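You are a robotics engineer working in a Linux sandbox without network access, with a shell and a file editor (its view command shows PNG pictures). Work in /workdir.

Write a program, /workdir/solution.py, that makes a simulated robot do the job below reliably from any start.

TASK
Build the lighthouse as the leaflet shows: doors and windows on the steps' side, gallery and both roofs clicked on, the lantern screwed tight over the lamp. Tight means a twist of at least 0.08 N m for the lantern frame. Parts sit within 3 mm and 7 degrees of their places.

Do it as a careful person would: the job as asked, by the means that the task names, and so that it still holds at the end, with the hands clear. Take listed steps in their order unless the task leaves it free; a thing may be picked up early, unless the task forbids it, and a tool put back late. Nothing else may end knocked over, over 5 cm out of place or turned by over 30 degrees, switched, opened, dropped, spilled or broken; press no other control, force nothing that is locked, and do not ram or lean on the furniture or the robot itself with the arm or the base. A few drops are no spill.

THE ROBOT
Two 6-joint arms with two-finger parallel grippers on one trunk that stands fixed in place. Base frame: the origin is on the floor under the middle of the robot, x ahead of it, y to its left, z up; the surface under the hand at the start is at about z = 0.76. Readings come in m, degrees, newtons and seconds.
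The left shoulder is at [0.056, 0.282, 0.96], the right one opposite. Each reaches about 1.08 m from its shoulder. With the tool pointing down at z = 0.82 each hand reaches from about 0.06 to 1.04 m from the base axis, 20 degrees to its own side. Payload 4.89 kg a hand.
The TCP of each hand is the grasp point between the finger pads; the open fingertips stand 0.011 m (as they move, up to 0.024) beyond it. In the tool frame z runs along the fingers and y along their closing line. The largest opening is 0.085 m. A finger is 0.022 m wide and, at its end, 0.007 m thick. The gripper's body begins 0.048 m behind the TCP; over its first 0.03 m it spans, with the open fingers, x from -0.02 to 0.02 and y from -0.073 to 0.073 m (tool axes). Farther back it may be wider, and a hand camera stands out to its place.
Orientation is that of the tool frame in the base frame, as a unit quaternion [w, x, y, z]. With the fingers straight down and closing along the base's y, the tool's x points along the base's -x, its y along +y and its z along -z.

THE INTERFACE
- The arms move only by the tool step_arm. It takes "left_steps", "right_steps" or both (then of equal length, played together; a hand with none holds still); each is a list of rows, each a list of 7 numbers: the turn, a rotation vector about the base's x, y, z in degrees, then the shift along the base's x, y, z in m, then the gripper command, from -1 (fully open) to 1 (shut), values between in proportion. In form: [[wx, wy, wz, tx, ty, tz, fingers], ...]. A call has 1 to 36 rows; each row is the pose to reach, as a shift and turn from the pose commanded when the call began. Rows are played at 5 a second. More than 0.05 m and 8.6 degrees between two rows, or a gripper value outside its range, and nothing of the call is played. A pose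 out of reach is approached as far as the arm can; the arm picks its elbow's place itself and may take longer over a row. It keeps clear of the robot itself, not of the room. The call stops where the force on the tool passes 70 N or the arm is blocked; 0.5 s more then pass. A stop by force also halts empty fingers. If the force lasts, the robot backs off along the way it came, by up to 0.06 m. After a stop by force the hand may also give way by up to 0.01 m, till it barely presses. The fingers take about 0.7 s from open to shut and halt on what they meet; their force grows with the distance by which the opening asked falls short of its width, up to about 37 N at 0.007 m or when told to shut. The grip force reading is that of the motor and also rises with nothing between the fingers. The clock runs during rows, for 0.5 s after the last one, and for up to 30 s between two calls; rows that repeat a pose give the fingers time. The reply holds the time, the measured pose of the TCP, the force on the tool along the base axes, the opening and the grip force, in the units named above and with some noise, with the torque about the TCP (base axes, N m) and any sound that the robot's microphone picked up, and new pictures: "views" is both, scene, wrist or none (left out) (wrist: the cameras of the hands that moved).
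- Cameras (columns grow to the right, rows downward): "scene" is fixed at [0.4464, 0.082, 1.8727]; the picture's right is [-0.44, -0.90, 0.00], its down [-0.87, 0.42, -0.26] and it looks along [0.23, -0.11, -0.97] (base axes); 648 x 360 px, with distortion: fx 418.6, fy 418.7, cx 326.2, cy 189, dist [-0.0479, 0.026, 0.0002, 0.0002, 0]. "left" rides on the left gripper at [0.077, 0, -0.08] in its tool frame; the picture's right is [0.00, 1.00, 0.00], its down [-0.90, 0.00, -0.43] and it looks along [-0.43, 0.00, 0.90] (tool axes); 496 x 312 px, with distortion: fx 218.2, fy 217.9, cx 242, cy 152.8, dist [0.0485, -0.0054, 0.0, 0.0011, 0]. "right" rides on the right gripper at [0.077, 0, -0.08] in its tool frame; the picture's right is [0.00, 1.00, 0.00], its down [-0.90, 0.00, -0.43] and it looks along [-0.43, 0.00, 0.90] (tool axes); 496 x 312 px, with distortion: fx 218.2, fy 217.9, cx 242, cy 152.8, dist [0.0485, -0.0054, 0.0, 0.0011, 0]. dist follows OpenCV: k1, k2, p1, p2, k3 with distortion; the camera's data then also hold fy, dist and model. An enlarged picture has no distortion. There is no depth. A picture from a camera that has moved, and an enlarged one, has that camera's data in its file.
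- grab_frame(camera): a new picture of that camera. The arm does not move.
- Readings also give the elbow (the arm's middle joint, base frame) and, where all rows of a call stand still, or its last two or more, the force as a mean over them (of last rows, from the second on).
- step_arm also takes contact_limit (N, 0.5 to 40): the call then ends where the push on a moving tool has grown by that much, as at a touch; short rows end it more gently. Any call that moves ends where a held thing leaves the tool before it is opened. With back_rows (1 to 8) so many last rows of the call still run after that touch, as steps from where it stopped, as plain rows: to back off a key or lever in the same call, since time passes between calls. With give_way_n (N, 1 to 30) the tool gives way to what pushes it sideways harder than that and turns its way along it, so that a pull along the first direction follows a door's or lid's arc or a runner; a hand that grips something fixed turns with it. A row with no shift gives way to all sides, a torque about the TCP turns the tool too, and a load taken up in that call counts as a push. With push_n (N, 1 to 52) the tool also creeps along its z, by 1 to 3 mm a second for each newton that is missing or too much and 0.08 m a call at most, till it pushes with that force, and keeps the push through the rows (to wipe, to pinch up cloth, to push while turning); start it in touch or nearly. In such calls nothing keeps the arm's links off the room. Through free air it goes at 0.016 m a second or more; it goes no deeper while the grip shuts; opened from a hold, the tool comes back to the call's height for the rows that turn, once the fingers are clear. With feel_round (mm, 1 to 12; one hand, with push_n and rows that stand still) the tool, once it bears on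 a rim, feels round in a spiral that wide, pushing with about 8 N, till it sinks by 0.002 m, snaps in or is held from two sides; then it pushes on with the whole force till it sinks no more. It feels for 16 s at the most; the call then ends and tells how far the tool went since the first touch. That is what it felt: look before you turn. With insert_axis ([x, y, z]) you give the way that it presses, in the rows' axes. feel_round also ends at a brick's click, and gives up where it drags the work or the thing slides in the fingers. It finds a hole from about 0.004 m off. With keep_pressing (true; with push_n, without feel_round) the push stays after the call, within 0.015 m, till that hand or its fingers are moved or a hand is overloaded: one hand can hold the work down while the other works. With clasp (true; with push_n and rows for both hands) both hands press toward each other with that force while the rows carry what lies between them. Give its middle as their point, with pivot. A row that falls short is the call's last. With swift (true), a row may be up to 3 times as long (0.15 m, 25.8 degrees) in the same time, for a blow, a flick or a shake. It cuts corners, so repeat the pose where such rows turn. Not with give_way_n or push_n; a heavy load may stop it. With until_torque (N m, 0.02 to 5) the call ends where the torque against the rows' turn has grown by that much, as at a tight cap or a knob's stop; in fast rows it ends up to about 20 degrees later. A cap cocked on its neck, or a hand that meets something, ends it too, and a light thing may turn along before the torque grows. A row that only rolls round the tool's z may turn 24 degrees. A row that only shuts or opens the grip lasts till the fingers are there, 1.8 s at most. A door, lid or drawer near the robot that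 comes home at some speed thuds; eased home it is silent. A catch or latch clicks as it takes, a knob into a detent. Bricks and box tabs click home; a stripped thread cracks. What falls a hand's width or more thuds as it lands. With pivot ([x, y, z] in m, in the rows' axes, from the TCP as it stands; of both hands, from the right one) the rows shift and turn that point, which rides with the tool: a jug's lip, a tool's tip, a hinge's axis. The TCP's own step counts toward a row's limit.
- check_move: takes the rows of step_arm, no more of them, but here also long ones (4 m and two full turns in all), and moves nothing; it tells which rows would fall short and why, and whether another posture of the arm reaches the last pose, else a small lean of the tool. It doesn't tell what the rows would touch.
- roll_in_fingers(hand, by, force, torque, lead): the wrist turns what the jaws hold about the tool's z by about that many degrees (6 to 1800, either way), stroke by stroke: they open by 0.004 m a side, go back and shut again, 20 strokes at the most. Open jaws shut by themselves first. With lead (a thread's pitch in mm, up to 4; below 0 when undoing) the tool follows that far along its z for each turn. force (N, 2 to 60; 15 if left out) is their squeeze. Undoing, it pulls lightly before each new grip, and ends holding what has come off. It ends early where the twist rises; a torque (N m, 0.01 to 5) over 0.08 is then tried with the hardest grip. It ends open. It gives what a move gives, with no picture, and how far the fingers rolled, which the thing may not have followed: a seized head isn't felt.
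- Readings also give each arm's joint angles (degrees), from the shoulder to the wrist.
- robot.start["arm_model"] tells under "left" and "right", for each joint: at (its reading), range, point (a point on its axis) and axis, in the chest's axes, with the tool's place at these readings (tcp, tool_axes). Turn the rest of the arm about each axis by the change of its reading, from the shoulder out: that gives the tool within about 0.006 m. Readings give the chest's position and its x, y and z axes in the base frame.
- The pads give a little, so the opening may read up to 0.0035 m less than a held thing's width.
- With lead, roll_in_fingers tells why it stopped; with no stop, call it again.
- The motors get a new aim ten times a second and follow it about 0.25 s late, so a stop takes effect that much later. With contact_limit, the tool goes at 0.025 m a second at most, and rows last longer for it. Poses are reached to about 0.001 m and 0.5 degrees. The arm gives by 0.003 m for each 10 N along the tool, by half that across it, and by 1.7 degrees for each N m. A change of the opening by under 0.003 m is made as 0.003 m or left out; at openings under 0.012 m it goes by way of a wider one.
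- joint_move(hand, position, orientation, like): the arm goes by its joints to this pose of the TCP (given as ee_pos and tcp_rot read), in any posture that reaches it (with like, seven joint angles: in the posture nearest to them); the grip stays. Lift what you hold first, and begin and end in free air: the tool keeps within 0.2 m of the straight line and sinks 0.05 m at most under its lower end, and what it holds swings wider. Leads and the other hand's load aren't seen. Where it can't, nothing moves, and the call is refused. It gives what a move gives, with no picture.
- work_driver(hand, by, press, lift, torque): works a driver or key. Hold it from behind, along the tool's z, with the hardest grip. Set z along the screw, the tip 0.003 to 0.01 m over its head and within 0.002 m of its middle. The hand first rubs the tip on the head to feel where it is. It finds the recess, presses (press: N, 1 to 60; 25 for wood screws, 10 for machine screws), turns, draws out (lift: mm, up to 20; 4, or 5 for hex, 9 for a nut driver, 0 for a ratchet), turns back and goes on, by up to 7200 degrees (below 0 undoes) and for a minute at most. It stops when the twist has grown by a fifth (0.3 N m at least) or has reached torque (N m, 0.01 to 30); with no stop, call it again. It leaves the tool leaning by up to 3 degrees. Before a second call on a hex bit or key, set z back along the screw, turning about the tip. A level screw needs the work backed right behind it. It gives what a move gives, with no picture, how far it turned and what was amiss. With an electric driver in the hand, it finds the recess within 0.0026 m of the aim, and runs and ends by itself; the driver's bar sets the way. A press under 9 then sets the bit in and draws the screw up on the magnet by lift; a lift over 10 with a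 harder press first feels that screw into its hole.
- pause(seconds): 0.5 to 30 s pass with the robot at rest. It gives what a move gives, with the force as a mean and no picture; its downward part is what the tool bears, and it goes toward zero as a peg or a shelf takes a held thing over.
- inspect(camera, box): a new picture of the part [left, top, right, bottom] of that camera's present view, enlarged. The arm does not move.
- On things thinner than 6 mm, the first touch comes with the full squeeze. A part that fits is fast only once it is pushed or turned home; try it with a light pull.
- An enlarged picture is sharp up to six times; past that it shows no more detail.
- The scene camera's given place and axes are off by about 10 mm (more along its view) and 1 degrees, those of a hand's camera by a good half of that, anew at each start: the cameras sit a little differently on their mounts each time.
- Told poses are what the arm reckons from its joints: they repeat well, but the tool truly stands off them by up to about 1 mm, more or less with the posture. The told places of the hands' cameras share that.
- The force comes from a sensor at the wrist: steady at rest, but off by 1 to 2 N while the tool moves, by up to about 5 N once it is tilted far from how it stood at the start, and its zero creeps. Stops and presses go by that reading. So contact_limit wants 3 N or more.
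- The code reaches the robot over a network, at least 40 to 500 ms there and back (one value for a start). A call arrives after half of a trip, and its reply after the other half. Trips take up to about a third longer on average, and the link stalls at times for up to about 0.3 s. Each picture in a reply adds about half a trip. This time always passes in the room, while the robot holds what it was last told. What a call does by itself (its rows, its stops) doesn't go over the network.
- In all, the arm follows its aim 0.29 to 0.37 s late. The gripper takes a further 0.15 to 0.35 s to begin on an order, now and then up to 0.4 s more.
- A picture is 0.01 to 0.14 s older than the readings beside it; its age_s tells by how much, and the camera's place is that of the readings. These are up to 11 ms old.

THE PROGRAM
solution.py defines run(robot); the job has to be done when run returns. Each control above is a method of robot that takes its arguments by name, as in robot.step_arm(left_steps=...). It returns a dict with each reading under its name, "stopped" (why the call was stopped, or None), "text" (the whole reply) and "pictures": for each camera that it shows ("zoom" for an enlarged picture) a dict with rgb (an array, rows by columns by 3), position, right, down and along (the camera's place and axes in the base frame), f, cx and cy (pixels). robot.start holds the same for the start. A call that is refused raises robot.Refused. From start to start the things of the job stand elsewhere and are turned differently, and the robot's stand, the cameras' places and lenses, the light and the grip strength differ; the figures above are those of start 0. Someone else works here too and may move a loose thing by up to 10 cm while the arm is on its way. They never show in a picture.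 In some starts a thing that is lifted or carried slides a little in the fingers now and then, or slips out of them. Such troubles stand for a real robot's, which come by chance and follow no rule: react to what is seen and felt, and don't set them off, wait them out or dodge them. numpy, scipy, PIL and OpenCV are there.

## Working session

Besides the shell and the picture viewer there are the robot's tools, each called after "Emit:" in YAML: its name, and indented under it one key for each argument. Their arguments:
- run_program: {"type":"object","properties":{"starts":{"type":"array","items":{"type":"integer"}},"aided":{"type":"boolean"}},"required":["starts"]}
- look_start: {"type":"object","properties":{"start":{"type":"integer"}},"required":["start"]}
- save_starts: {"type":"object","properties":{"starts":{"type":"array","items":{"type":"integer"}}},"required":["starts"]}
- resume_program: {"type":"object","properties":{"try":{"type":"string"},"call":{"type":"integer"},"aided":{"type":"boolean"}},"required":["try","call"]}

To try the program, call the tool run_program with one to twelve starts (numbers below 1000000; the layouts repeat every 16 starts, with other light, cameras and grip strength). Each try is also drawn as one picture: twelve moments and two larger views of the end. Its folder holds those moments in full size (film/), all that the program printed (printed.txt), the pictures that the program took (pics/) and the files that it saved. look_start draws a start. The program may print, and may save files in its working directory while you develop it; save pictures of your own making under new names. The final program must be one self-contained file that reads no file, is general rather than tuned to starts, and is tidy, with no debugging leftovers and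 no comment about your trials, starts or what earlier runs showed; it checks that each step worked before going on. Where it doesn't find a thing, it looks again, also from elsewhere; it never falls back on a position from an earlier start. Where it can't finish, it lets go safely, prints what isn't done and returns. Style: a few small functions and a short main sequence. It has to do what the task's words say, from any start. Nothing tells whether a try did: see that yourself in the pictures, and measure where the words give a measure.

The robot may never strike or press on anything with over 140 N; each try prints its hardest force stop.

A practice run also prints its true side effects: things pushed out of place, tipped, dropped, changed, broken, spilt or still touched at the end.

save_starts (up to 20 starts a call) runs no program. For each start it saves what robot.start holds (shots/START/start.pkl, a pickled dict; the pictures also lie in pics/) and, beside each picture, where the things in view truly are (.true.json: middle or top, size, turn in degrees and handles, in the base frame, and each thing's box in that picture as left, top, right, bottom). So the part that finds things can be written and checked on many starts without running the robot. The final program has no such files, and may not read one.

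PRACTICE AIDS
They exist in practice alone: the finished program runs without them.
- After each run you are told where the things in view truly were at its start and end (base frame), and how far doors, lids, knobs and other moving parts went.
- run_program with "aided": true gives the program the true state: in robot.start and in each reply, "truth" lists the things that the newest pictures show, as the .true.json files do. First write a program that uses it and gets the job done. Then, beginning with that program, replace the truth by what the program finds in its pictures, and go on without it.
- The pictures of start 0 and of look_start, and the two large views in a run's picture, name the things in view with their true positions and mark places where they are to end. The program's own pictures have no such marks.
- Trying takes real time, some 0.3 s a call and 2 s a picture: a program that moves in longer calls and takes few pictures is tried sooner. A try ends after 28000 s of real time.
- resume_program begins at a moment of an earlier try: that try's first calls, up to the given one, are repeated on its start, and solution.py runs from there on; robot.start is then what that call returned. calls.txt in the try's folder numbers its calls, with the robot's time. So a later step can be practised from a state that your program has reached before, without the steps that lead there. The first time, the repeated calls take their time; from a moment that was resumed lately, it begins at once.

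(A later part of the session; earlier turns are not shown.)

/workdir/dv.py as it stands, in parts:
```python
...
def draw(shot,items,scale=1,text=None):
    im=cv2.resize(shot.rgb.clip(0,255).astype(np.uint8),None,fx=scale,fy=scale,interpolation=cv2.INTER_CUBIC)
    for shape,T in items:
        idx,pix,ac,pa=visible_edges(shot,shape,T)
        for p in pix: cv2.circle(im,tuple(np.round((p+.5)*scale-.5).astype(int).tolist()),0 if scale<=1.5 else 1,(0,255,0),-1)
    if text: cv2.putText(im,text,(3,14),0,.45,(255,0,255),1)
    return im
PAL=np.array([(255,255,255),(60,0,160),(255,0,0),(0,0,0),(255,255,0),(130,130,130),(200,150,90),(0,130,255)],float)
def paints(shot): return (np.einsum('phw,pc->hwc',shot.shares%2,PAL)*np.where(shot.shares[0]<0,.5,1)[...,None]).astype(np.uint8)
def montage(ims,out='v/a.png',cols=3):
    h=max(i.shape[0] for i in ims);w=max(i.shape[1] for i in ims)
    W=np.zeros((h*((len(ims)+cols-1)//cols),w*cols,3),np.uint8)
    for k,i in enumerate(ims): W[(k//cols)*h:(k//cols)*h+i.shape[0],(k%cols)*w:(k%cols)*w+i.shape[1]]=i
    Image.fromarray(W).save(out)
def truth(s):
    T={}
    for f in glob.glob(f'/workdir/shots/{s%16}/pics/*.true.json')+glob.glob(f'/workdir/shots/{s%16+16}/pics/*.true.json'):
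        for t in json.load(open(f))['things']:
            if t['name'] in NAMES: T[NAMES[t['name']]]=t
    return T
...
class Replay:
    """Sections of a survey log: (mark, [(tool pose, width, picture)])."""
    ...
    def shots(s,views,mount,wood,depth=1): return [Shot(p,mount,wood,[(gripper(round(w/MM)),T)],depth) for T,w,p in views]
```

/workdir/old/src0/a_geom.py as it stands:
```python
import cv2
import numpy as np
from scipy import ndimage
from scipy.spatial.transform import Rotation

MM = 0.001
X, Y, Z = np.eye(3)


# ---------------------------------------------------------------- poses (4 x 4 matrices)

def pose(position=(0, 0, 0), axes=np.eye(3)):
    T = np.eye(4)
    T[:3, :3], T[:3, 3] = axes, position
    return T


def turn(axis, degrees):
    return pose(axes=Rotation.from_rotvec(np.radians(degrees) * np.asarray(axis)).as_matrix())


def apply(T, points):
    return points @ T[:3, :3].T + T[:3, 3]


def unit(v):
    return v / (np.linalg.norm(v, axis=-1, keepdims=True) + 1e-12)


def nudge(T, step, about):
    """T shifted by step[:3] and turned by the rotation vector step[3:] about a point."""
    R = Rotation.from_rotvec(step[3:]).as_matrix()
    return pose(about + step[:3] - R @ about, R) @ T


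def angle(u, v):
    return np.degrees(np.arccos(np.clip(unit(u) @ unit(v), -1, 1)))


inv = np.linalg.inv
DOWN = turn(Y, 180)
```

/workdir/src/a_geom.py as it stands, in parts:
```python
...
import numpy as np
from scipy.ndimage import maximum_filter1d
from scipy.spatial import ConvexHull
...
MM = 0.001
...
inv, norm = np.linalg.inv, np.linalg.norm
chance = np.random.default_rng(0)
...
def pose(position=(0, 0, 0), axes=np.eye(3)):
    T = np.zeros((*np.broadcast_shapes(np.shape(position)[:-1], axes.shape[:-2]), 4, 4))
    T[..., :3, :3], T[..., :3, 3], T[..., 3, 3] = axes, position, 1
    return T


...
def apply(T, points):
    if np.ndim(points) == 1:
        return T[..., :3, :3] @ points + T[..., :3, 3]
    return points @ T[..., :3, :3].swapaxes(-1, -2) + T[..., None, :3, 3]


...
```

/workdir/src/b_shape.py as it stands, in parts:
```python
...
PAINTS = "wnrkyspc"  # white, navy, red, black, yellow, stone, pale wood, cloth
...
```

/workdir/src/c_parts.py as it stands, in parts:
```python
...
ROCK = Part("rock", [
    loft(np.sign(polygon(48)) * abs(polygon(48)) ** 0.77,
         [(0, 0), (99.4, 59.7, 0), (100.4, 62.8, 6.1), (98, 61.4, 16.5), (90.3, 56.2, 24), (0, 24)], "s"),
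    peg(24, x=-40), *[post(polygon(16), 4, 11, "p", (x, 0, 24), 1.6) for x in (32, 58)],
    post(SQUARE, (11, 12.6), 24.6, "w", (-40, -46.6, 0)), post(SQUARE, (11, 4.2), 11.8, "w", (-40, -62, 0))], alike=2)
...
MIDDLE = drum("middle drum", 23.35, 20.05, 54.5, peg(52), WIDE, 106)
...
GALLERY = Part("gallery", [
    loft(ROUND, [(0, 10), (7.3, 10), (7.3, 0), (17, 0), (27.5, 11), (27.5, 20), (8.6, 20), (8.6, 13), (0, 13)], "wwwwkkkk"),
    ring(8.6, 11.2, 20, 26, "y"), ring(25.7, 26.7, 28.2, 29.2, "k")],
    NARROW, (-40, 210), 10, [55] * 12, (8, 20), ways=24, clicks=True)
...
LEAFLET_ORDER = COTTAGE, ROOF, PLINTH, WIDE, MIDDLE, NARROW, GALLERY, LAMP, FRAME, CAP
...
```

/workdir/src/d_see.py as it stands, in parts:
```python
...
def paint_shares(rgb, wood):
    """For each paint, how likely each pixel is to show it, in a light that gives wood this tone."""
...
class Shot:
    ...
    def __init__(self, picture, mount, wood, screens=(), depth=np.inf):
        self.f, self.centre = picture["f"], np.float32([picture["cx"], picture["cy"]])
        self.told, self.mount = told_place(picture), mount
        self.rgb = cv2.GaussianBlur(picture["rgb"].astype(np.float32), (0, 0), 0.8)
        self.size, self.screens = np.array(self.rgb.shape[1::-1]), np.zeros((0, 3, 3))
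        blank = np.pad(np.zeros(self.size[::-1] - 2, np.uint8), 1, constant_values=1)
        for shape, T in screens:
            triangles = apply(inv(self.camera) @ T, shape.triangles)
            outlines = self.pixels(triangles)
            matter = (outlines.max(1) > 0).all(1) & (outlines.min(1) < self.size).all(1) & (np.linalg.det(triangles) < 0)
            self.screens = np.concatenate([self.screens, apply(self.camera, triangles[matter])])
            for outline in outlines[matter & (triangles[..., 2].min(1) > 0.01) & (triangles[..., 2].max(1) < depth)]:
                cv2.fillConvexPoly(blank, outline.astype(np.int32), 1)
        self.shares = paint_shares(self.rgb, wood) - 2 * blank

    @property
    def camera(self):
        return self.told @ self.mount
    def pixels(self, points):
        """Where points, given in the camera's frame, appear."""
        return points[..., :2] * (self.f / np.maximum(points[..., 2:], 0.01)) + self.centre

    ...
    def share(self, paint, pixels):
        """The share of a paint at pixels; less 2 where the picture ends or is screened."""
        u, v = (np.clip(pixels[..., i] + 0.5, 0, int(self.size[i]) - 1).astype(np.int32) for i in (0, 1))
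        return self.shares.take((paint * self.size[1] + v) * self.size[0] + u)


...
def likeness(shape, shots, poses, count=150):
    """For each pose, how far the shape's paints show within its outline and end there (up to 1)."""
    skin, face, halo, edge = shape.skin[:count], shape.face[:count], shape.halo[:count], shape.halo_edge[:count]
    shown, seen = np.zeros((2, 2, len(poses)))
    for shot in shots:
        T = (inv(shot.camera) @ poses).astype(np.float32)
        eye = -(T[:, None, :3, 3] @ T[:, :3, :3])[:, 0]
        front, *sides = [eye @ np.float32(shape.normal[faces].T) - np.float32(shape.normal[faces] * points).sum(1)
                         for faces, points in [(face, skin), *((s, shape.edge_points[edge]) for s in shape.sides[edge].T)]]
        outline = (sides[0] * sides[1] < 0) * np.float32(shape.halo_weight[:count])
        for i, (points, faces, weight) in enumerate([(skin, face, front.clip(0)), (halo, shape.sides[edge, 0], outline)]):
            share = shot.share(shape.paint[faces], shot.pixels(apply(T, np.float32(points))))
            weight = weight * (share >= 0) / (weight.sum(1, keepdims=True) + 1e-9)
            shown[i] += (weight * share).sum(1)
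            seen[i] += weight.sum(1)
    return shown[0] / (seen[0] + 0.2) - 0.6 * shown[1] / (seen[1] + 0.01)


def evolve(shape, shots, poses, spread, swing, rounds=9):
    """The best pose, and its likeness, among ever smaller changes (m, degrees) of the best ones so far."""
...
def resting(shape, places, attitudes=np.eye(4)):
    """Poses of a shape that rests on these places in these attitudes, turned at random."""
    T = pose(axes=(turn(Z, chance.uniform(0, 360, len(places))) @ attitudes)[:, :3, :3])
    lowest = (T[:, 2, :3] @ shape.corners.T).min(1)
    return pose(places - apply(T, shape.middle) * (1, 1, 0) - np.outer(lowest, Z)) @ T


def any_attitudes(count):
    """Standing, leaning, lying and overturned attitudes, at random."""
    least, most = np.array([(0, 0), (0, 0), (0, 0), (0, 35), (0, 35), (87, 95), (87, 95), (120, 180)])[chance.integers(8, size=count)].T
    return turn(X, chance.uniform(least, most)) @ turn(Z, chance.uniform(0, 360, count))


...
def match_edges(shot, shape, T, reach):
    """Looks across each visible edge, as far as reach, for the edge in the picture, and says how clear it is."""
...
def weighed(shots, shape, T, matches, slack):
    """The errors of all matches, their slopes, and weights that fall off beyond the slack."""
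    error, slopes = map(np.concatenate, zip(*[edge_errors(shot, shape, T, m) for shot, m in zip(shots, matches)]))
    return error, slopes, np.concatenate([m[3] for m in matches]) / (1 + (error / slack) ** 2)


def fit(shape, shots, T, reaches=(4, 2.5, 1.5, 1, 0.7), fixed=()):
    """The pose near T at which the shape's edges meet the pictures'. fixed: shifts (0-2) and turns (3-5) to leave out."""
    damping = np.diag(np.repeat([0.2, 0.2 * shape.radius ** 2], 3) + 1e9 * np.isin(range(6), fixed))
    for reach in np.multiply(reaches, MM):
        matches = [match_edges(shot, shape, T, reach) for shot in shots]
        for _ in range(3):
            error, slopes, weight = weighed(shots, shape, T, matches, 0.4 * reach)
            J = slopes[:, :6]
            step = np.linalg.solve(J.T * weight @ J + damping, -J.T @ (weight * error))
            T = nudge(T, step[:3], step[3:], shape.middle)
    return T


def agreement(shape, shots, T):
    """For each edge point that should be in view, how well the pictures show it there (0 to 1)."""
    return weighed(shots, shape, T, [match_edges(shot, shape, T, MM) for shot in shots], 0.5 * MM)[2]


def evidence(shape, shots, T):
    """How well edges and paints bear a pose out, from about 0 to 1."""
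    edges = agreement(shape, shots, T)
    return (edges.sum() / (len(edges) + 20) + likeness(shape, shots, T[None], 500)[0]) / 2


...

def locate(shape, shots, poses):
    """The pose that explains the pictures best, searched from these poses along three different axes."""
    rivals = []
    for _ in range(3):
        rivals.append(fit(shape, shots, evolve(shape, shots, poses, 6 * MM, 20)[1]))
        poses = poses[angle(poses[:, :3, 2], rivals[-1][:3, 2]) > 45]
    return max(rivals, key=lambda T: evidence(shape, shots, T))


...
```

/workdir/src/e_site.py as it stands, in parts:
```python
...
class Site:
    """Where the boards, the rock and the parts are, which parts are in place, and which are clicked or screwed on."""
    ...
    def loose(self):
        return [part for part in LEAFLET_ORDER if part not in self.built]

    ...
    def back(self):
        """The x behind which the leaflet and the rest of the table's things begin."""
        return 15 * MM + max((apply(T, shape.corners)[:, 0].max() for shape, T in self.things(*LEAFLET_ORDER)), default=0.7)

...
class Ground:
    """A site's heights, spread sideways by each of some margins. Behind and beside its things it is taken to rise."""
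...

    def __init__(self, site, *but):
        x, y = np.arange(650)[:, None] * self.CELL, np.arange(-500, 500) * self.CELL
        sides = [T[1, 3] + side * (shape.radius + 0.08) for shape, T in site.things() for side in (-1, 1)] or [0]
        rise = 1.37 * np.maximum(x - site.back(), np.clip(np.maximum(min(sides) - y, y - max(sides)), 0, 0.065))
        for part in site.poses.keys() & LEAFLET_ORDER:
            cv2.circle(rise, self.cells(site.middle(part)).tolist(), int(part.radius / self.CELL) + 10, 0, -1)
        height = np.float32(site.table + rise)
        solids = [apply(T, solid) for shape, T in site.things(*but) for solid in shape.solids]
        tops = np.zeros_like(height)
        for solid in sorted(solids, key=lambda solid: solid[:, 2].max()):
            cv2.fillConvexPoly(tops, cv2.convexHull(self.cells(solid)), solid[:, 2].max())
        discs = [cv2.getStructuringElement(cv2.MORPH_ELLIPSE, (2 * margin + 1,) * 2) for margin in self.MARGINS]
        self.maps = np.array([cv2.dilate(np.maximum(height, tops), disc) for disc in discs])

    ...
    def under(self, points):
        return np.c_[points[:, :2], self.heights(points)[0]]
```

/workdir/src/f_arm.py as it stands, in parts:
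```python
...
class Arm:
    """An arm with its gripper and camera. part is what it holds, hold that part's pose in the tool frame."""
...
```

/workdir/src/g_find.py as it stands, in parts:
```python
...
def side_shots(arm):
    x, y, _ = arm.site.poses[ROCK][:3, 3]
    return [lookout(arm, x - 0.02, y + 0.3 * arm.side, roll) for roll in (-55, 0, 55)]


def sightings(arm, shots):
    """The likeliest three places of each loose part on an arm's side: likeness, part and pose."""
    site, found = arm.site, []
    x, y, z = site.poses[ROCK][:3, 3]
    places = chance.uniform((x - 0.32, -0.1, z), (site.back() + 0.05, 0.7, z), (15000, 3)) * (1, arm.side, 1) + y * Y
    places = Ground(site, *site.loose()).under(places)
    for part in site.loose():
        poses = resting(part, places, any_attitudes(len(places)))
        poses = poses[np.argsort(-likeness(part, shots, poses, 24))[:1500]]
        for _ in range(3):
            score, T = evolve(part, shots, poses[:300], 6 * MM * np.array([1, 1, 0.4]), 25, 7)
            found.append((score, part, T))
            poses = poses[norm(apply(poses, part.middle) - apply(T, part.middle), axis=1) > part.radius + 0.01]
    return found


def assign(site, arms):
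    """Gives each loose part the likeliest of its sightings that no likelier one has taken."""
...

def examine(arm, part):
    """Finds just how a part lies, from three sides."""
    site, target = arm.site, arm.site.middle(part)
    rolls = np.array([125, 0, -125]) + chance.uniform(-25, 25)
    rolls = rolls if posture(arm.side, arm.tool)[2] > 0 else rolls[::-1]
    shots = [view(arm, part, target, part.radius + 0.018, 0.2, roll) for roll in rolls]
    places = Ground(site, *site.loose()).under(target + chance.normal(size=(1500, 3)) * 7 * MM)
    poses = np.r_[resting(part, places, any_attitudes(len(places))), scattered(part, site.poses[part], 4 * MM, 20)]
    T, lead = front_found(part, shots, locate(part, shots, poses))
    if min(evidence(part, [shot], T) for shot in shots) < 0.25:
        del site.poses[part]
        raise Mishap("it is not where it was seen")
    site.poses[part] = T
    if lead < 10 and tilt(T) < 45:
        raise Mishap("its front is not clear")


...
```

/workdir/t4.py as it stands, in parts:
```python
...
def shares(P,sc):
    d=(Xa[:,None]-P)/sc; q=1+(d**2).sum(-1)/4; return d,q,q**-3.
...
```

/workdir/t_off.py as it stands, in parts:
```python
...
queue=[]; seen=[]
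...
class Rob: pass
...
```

```bash
cd /workdir && export OMP_NUM_THREADS=1 OPENBLAS_NUM_THREADS=1 && cat > t_sight.py <<'E'
exec(open('/workdir/t_off.py').read().split("if __name__")[0])
def load(s):
    R=Replay(f'011_start{s}'); rob=Rob(); rob.start=R.start; site=Site(); arms={n:Arm(rob,site,n,k) for n,k in (('left',1),('right',-1))}
    site.table,site.boards,site.poses[ROCK],c=pickle.load(open(f'/workdir/runs/011_start{s}/cal.pkl','rb'))
    for n,a in arms.items(): a.mount[:],a.woods=c[n]
    return R,site,arms
if __name__=='__main__':
  for s in sys.argv[1:]:
    R,site,arms=load(s); t0=time.time()
    for m,v in R.sections:
        if m[0]=='side': queue[:]=v; a=arms[m[1]]; a.sightings=sightings(a,side_shots(a))
    assign.__closure__[1].cell_contents(site,arms.values()) if 0 else None
    import io,contextlib
    with contextlib.redirect_stdout(io.StringIO()): assign(site,list(arms.values()))
    al=sum((a.sightings for a in arms.values()),[]); row=[]
    for p in LEAFLET_ORDER:
        c=np.array(R.truth[p]['centre']); d=lambda T: norm(apply(T,p.middle)-c)
        good=max([sc for sc,q,T in al if q is p and d(T)<.02],default=0); bad=max([sc for sc,q,T in al if q is p and d(T)>.02],default=0)
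        e=d(site.poses[p])/MM if p in site.poses else 999
        row.append(f"{p.name[:3]}{good:.2f}/{bad:.2f}/{e:.0f}"+('!!' if e>20 else ''))
    print(s,' '.join(row),'%.0fs'%(time.time()-t0),flush=True)
E
(python t_sight.py 17 18 19 22 23 > o1.txt 2>&1 & python t_sight.py 24 25 26 30 > o2.txt 2>&1; wait); cat o1.txt o2.txt
```

```text
17 cot0.63/0.58/6 cot0.92/0.58/1 pli0.60/0.61/1 wid0.56/0.63/490!! mid0.00/0.62/864!! nar0.00/0.63/1007!! gal0.00/0.73/392!! lam0.70/0.51/3 lan0.64/0.54/1 poi0.63/0.56/6 16s
18 cot0.69/0.58/3 cot0.93/0.56/1 pli0.62/0.59/2 wid0.60/0.64/2 mid0.00/0.61/978!! nar0.00/0.61/411!! gal0.00/0.74/482!! lam0.59/0.23/2 lan0.73/0.53/1 poi0.65/0.57/8 9s
19 cot0.67/0.56/5 cot0.92/0.58/5 pli0.61/0.61/2 wid0.00/0.63/789!! mid0.00/0.62/888!! nar0.00/0.58/1154!! gal0.00/0.75/388!! lam0.61/0.34/4 lan0.72/0.55/1 poi0.68/0.59/6 11s
22 cot0.68/0.55/2 cot0.91/0.63/1 pli0.56/0.60/2 wid0.00/0.64/832!! mid0.00/0.60/211!! nar0.00/0.60/309!! gal0.00/0.75/809!! lam0.62/0.42/5 lan0.72/0.61/2 poi0.67/0.58/4 10s
23 cot0.64/0.62/5 cot0.92/0.56/1 pli0.62/0.60/3 wid0.61/0.58/7 mid0.00/0.63/865!! nar0.56/0.61/328!! gal0.00/0.73/301!! lam0.70/0.46/9 lan0.57/0.51/5 poi0.62/0.62/5 9s
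24 cot0.69/0.59/7 cot0.92/0.55/1 pli0.60/0.60/1 wid0.56/0.68/394!! mid0.00/0.63/482!! nar0.00/0.59/342!! gal0.00/0.74/805!! lam0.57/0.36/4 lan0.70/0.54/1 poi0.61/0.54/6 16s
25 cot0.67/0.56/3 cot0.87/0.60/3 pli0.66/0.60/2 wid0.60/0.61/2 mid0.00/0.66/214!! nar0.00/0.58/579!! gal0.00/0.73/412!! lam0.57/0.44/5 lan0.64/0.59/3 poi0.61/0.48/2 11s
26 cot0.64/0.54/4 cot0.89/0.66/3 pli0.57/0.60/1045!! wid0.57/0.62/2 mid0.00/0.63/300!! nar0.00/0.62/881!! gal0.00/0.73/789!! lam0.55/0.53/2 lan0.62/0.57/5 poi0.60/0.46/5 12s
30 cot0.65/0.55/4 cot0.93/0.58/3 pli0.62/0.63/4 wid0.62/0.61/1 mid0.00/0.60/241!! nar0.00/0.62/898!! gal0.00/0.75/259!! lam0.75/0.04/4 lan0.74/0.54/2 poi0.67/0.60/7 16s
```

```bash
cd /workdir && export OMP_NUM_THREADS=1 OPENBLAS_NUM_THREADS=1 && cat > t5.py <<'E'
exec(open('/workdir/t_sight.py').read().split("\nif __name__")[0])
ims=[]
for s in sys.argv[1:]:
    R,site,arms=load(s)
    for m,v in R.sections:
        if m[0]=='side':
            queue[:]=v; a=arms[m[1]]; shots=side_shots(a); S=[x for x in sightings(a,shots) if x[0]>.4]
            ims+=[draw(sh,[(p,T) for _,p,T in S],1.3) for sh in shots]
            print([(p.name[:3],round(sc,2),T[:3,3].round(2).tolist()) for sc,p,T in S if p in (GALLERY,MIDDLE)])
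montage(ims)
E
python t5.py 17 22
```

```text
[('mid', np.float64(0.59), [0.55, 0.58, 0.88]), ('mid', np.float64(0.52), [0.79, 0.01, 0.85]), ('mid', np.float64(0.51), [0.79, 0.42, 0.85]), ('gal', np.float64(0.72), [0.79, 0.08, 0.84]), ('gal', np.float64(0.71), [0.79, -0.03, 0.83]), ('gal', np.float64(0.71), [0.79, 0.1, 0.81])]
[('mid', np.float64(0.59), [0.78, -0.43, 0.85]), ('mid', np.float64(0.62), [0.56, -0.61, 0.88]), ('mid', np.float64(0.56), [0.79, -0.03, 0.83]), ('gal', np.float64(0.73), [0.78, -0.43, 0.83]), ('gal', np.float64(0.73), [0.79, -0.47, 0.84]), ('gal', np.float64(0.72), [0.8, -0.06, 0.84])]
[('mid', np.float64(0.59), [0.61, 0.75, 0.88]), ('mid', np.float64(0.58), [0.68, 0.78, 0.88]), ('mid', np.float64(0.52), [0.91, 0.15, 0.81]), ('gal', np.float64(0.75), [0.65, 0.77, 0.86]), ('gal', np.float64(0.7), [0.61, 0.77, 0.87]), ('gal', np.float64(0.69), [0.91, 0.27, 0.86])]
[('mid', np.float64(0.56), [0.62, -0.46, 0.86]), ('mid', np.float64(0.55), [0.67, -0.47, 0.86]), ('mid', np.float64(0.51), [0.59, -0.11, 0.76]), ('gal', np.float64(0.72), [0.89, -0.3, 0.83]), ('gal', np.float64(0.74), [0.88, 0.09, 0.82]), ('gal', np.float64(0.69), [0.9, -0.28, 0.86])]
```

View /workdir/v/a.png

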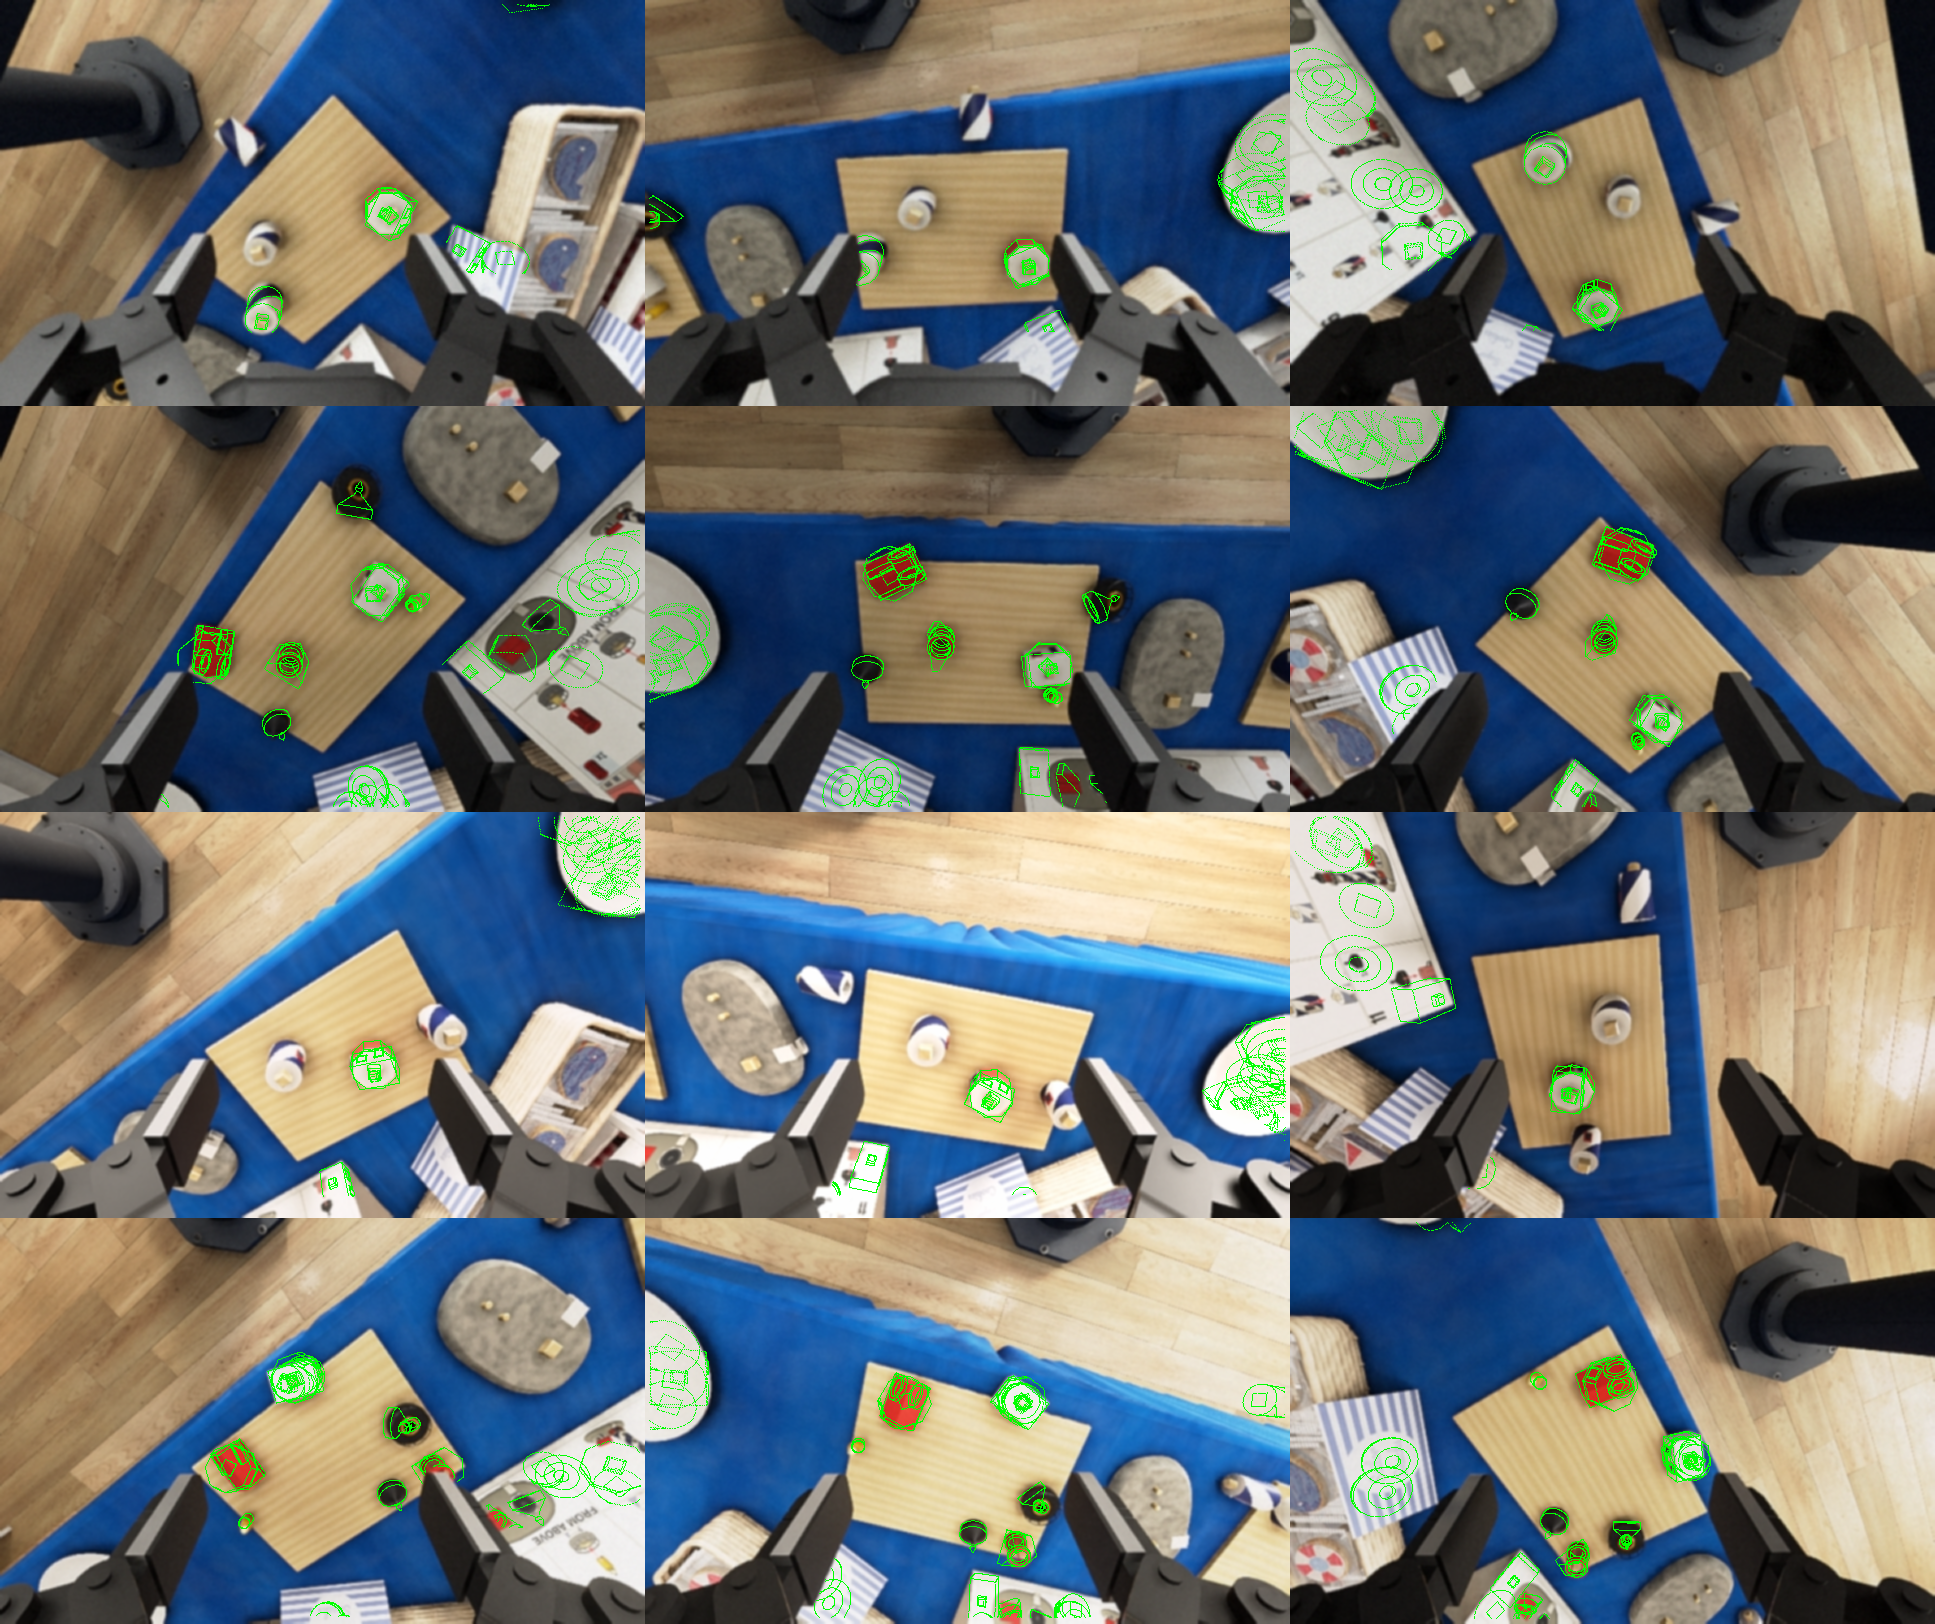

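```bash
cd /workdir && export OMP_NUM_THREADS=1 OPENBLAS_NUM_THREADS=1 && python - <<'E'
p='src/d_see.py'; s=open(p).read()
s=s.replace('''        self.shares = paint_shares(self.rgb, wood) - 2 * blank
''','''        shares = paint_shares(self.rgb, wood)
        bare = sum(shares[PAINTS.index(paint)] for paint in "spc")
        self.shares = np.r_[shares, (shares + 1 - bare) / 2] - 2 * blank
''')
s=s.replace("share = shot.share(shape.paint[faces], shot.pixels(apply(T, np.float32(points))))","share = shot.share(shape.paint[faces] + i * len(PAINTS), shot.pixels(apply(T, np.float32(points))))")
s=s.replace("- 0.6 * shown[1] / (seen[1] + 0.01)","- 0.8 * (shown[1] + 0.05) / (seen[1] + 0.1)")
open(p,'w').write(s)
p='src/g_find.py'; s=open(p).read()
s=s.replace('''(site.back() + 0.05, 0.7, z), (15000, 3)) * (1, arm.side, 1) + y * Y
    places = Ground(site, *site.loose()).under(places)
''','''(site.back() + 0.03, 0.62, z), (15000, 3)) * (1, arm.side, 1) + y * Y
    places = Ground(site, *site.loose(), rise=0).under(places)
''')
open(p,'w').write(s)
p='src/e_site.py'; s=open(p).read()
s=s.replace("def __init__(self, site, *but):","def __init__(self, site, *but, rise=1.37):").replace("rise = 1.37 * np","rise = rise * np")
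open(p,'w').write(s)
p='dv.py'; s=open(p).read()
s=s.replace("shot.shares%2,PAL","shot.shares[:8]%2,PAL")
open(p,'w').write(s)
E
(python t_sight.py 17 18 19 22 23 > o1.txt 2>&1 & python t_sight.py 24 25 26 30 > o2.txt 2>&1; wait); cat o1.txt o2.txt
```

```text
17 cot0.52/0.42/6 cot0.83/0.54/5 pli0.47/0.48/1 wid0.47/0.43/2 mid0.41/0.40/2 nar0.00/0.43/628!! gal0.00/0.36/270!! lam0.64/-0.01/3 lan0.53/0.40/2 poi0.56/0.48/8 16s
18 cot0.62/0.42/4 cot0.85/0.48/4 pli0.41/0.43/3 wid0.51/0.41/1 mid0.44/0.42/2 nar0.50/0.46/2 gal0.44/0.43/1 lam0.55/-0.00/2 lan0.59/0.40/2 poi0.59/0.49/5 9s
19 cot0.57/0.48/3 cot0.79/0.54/2 pli0.51/0.44/2 wid0.33/0.42/751!! mid0.42/0.38/2 nar0.00/0.44/475!! gal0.43/0.39/2 lam0.54/-0.01/4 lan0.61/0.42/2 poi0.57/0.41/6 17s
22 cot0.59/0.46/2 cot0.88/0.48/2 pli0.48/0.42/2 wid0.00/0.52/61!! mid0.37/0.36/3 nar0.00/0.45/306!! gal0.38/0.42/2 lam0.53/-0.01/5 lan0.58/0.40/3 poi0.58/0.46/8 9s
23 cot0.46/0.48/405!! cot0.85/0.45/2 pli0.52/0.44/4 wid0.50/0.41/3 mid0.39/0.40/124!! nar0.38/0.37/405!! gal0.40/0.39/5 lam0.65/0.11/3 lan0.40/0.41/5 poi0.55/0.48/3 8s
24 cot0.58/0.40/9 cot0.88/0.53/1 pli0.50/0.45/5 wid0.50/0.45/3 mid0.36/0.39/379!! nar0.45/0.47/364!! gal0.38/0.40/2 lam0.55/-0.01/4 lan0.58/0.40/1 poi0.43/0.41/19 18s
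25 cot0.54/0.40/7 cot0.82/0.47/2 pli0.50/0.43/2 wid0.50/0.42/2 mid0.00/0.37/100!! nar0.37/0.47/449!! gal0.42/0.44/1 lam0.55/-0.01/4 lan0.54/0.41/4 poi0.54/0.41/3 17s
26 cot0.56/0.42/6 cot0.84/0.53/3 pli0.43/0.50/5 wid0.50/0.41/2 mid0.38/0.45/480!! nar0.42/0.44/337!! gal0.36/0.40/10 lam0.51/0.30/2 lan0.49/0.39/4 poi0.48/0.41/3 13s
30 cot0.58/0.46/1 cot0.85/0.50/4 pli0.48/0.46/2 wid0.47/0.41/1 mid0.00/0.42/167!! nar0.46/0.49/393!! gal0.45/0.40/7 lam0.58/-0.01/14 lan0.65/0.39/1 poi0.60/0.51/8 8s
```

```bash
cd /workdir && export OMP_NUM_THREADS=1 OPENBLAS_NUM_THREADS=1 && python - <<'E'
p='src/d_see.py'; s=open(p).read()
s=s.replace('''        bare = sum(shares[PAINTS.index(paint)] for paint in "spc")
        self.shares = np.r_[shares, (shares + 1 - bare) / 2] - 2 * blank
''','''        thing = 1 - sum(shares[PAINTS.index(paint)] for paint in "spc")
        self.shares = np.r_[shares, (shares + thing) / 2, [thing]] - 2 * blank
''')
s=s.replace('''    return weighed(shots, shape, T, [match_edges(shot, shape, T, MM) for shot in shots], 0.5 * MM)[2]''',
'''    slack = max(0.5 * MM, norm((shots[0].camera - T)[:3, 3]) / 420)
    return weighed(shots, shape, T, [match_edges(shot, shape, T, 2 * slack) for shot in shots], slack)[2]''')
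open(p,'w').write(s)
p='src/g_find.py'; s=open(p).read()
a=s.index('def sightings'); b=s.index('def examine')
s=s[:a]+'''def stands(site, shots, side):
    """Points on one side of the rock at which something stands out from the cloth, the boards and the stone."""
    x, y, z = site.poses[ROCK][:3, 3]
    grid = np.stack(np.meshgrid(np.arange(x - 0.35, site.back() + 0.1, 4 * MM), y + side * np.arange(-0.1, 0.64, 4 * MM), z + 0.022), -1)[:, :, 0]
    shares = np.array([shot.share(2 * len(PAINTS), shot.pixels(apply(inv(shot.camera), grid))) for shot in shots])
    thing = shares.clip(0).sum(0) / ((shares >= 0).sum(0) + 0.3)
    peaks = (gaussian_filter(thing, 2) - gaussian_filter(thing, 10)) * (grid[..., 0] < site.back() + 0.02)
    points = []
    while len(points) < 9 and peaks.max() > 0.12:
        points.append(grid.reshape(-1, 3)[peaks.argmax()])
        peaks[norm(grid - points[-1], axis=-1) < 0.042] = 0
    return points


def guesses(site, part, point, count):
    """Poses in which a part may rest near a point."""
    places = Ground(site, *site.loose(), rise=0).under(point + chance.normal(size=(count, 3)) * 7 * MM)
    return resting(part, places, any_attitudes(count))


def sightings(arm, shots):
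    """How well each loose part fits each thing on an arm's side: evidence, part and pose."""
    site, found = arm.site, []
    for point, part in product(stands(site, shots, arm.side), site.loose()):
        score, T = evolve(part, shots, guesses(site, part, point, 600), 4 * MM * np.array([1, 1, 0.4]), 20, 6)
        if score > 0.15:
            T = fit(part, shots, T, (4, 2.5, 2))
            found.append((evidence(part, shots, T), part, T))
    return found


def assign(site, arms):
    """Gives each loose part the likeliest of its sightings that no likelier one has taken."""
    taken = []
    for part in site.loose():
        site.poses.pop(part, None)
    for score, part, T in sorted(sum((arm.sightings for arm in arms), []), key=lambda sighting: -sighting[0]):
        middle = apply(T, part.middle)
        if part not in site.poses and score > 0.2 and all(norm(middle - other) > 0.03 for other in taken):
            site.poses[part] = T
            taken.append(middle)


'''+s[b:]
s=s.replace('''    places = Ground(site, *site.loose()).under(target + chance.normal(size=(1500, 3)) * 7 * MM)
    poses = np.r_[resting(part, places, any_attitudes(len(places))), scattered''','''    poses = np.r_[guesses(site, part, target, 1500), scattered''')
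open(p,'w').write(s)
p='src/a_geom.py'; s=open(p).read()
s=s.replace("import maximum_filter1d","import gaussian_filter, maximum_filter1d")
open(p,'w').write(s)
E
(python t_sight.py 17 18 19 22 23 > o1.txt 2>&1 & python t_sight.py 24 25 26 30 > o2.txt 2>&1; wait); cat o1.txt o2.txt
```

```text
17 cot0.43/0.27/4 cot0.67/0.38/2 pli0.41/0.26/0 wid0.40/0.30/2 mid0.37/0.27/2 nar0.34/0.28/1 gal0.27/0.25/3 lam0.00/0.00/999!! lan0.47/0.27/2 poi0.36/0.29/10 27s
18 cot0.56/0.30/2 cot0.73/0.33/1 pli0.39/0.29/0 wid0.41/0.28/1 mid0.39/0.26/2 nar0.41/0.26/1 gal0.36/0.27/3 lam0.00/0.00/999!! lan0.55/0.28/1 poi0.30/0.34/7 25s
19 cot0.53/0.29/2 cot0.68/0.33/1 pli0.43/0.27/2 wid0.27/0.30/14 mid0.39/0.25/2 nar0.20/0.26/748!! gal0.37/0.26/3 lam0.00/0.00/999!! lan0.55/0.28/1 poi0.52/0.31/3 27s
22 cot0.48/0.28/2 cot0.75/0.32/2 pli0.44/0.29/1 wid0.00/0.45/61!! mid0.37/0.35/1 nar0.43/0.24/1 gal0.30/0.25/3 lam0.00/0.21/999!! lan0.49/0.28/2 poi0.54/0.36/2 34s
23 cot0.45/0.31/4 cot0.71/0.32/1 pli0.40/0.29/3 wid0.40/0.29/2 mid0.35/0.29/4 nar0.37/0.25/2 gal0.32/0.26/6 lam0.43/0.21/9 lan0.39/0.27/6 poi0.34/0.31/3 40s
24 cot0.50/0.37/4 cot0.75/0.37/2 pli0.40/0.29/1 wid0.39/0.27/1 mid0.34/0.28/2 nar0.40/0.22/3 gal0.34/0.26/3 lam0.00/0.00/999!! lan0.48/0.24/3 poi0.38/0.27/11 27s
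25 cot0.42/0.26/6 cot0.69/0.30/3 pli0.42/0.28/2 wid0.42/0.34/1 mid0.35/0.27/1 nar0.33/0.26/1 gal0.34/0.27/1 lam0.00/0.20/999!! lan0.45/0.31/1 poi0.34/0.27/8 32s
26 cot0.47/0.32/3 cot0.62/0.34/2 pli0.39/0.28/1 wid0.44/0.27/1 mid0.35/0.28/1 nar0.39/0.32/0 gal0.31/0.25/5 lam0.00/0.28/999!! lan0.39/0.25/5 poi0.31/0.27/9 27s
30 cot0.53/0.29/3 cot0.75/0.33/3 pli0.44/0.30/2 wid0.45/0.30/0 mid0.36/0.29/0 nar0.42/0.23/1 gal0.33/0.26/4 lam0.47/0.00/4 lan0.58/0.28/1 poi0.37/0.35/7 28s
```

```bash
cd /workdir && export OMP_NUM_THREADS=1 OPENBLAS_NUM_THREADS=1 && python - <<'E'
p='src/g_find.py'; s=open(p).read()
s=s.replace("(gaussian_filter(thing, 2) - gaussian_filter(thing, 10))","(gaussian_filter(thing, 1.5) - gaussian_filter(thing, 9))").replace("len(points) < 9 and peaks.max() > 0.12","len(points) < 10 and peaks.max() > 0.1")
s=s.replace('''        score, T = evolve(part, shots, guesses(site, part, point, 600), 4 * MM * np.array([1, 1, 0.4]), 20, 6)
        if score > 0.15:
            T = fit(part, shots, T, (4, 2.5, 2))
''','''        poses = guesses(site, part, point, 2000)
        scores = likeness(part, shots, poses, 40)
        if scores.max() > 0.2:
            T = locate(part, shots, poses[np.argsort(-scores)[:600]], (4, 2.5))
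''')
open(p,'w').write(s)
p='src/d_see.py'; s=open(p).read()
s=s.replace("def locate(shape, shots, poses):","def locate(shape, shots, poses, reaches=(4, 2.5, 1.5, 1, 0.7)):")
s=s.replace('''    for _ in range(3):
        rivals.append(fit(shape, shots, evolve(shape, shots, poses, 6 * MM, 20)[1]))
''','''    while len(poses) > 20 and len(rivals) < 3:
        rivals.append(fit(shape, shots, evolve(shape, shots, poses, 5 * MM, 18, 7)[1], reaches))
''')
open(p,'w').write(s)
E
(python t_sight.py 17 18 19 22 23 > o1.txt 2>&1 & python t_sight.py 24 25 26 30 > o2.txt 2>&1; wait); cat o1.txt o2.txt
```

```text
17 cot0.43/0.33/4 cot0.69/0.37/2 pli0.43/0.29/1 wid0.40/0.31/2 mid0.37/0.32/2 nar0.36/0.28/2 gal0.27/0.24/5 lam0.00/0.00/999!! lan0.47/0.30/1 poi0.50/0.31/3 83s
18 cot0.56/0.29/2 cot0.74/0.36/1 pli0.39/0.28/0 wid0.41/0.29/1 mid0.39/0.28/2 nar0.40/0.25/1 gal0.36/0.26/2 lam0.00/0.00/999!! lan0.55/0.30/1 poi0.54/0.37/3 69s
19 cot0.53/0.31/2 cot0.68/0.36/1 pli0.43/0.28/2 wid0.42/0.31/1 mid0.41/0.28/2 nar0.24/0.28/11 gal0.37/0.26/3 lam0.00/0.00/999!! lan0.56/0.31/1 poi0.52/0.32/3 78s
22 cot0.49/0.31/3 cot0.75/0.33/2 pli0.44/0.31/1 wid0.00/0.43/61!! mid0.37/0.42/1 nar0.43/0.25/1 gal0.29/0.27/3 lam0.00/0.20/999!! lan0.51/0.30/2 poi0.52/0.33/3 59s
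23 cot0.45/0.30/4 cot0.71/0.35/1 pli0.40/0.31/3 wid0.40/0.29/2 mid0.35/0.30/4 nar0.37/0.26/2 gal0.33/0.27/6 lam0.43/0.21/11 lan0.39/0.30/6 poi0.34/0.31/2 61s
24 cot0.53/0.30/4 cot0.77/0.37/2 pli0.39/0.31/2 wid0.39/0.31/1 mid0.34/0.28/2 nar0.40/0.24/3 gal0.34/0.28/1 lam0.00/0.00/999!! lan0.48/0.29/1 poi0.37/0.30/10 83s
25 cot0.46/0.34/6 cot0.69/0.34/3 pli0.42/0.31/2 wid0.42/0.34/1 mid0.35/0.26/1 nar0.32/0.26/1 gal0.33/0.28/3 lam0.00/0.00/999!! lan0.45/0.33/1 poi0.38/0.28/4 62s
26 cot0.47/0.34/3 cot0.61/0.34/2 pli0.35/0.28/1 wid0.44/0.28/1 mid0.35/0.30/1 nar0.41/0.28/1 gal0.31/0.25/6 lam0.00/0.00/999!! lan0.40/0.26/7 poi0.36/0.32/4 70s
30 cot0.52/0.29/3 cot0.75/0.34/3 pli0.44/0.29/2 wid0.45/0.30/1 mid0.36/0.29/1 nar0.42/0.25/1 gal0.35/0.26/4 lam0.47/0.00/4 lan0.58/0.28/1 poi0.53/0.36/6 51s
```

```bash
cd /workdir && export OMP_NUM_THREADS=1 OPENBLAS_NUM_THREADS=1 && cat > t5.py <<'E'
exec(open('/workdir/t_sight.py').read().split("\nif __name__")[0])
ims=[]
for s in sys.argv[1:]:
    R,site,arms=load(s)
    for m,v in R.sections:
        if m[0]=='side' and m[1]=='right':
            queue[:]=v; a=arms[m[1]]; shots=side_shots(a); P=np.array(stands(site,shots,a.side))
            for sh in shots[:2]:
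                im=np.uint8((sh.shares[16]%2)[...,None]*np.full(3,255.)*np.where(sh.shares[0]<0,.5,1)[...,None])
                for i,q in enumerate(sh.pixels(apply(inv(sh.camera),P))): cv2.putText(im,str(i),tuple((q+(-4,4)).astype(int).tolist()),0,.45,(255,0,0),1)
                ims+=[sh.rgb.astype(np.uint8),im]
montage(ims,cols=4)
E
python t5.py 17 19 22 26
```

```text
(no output)
```

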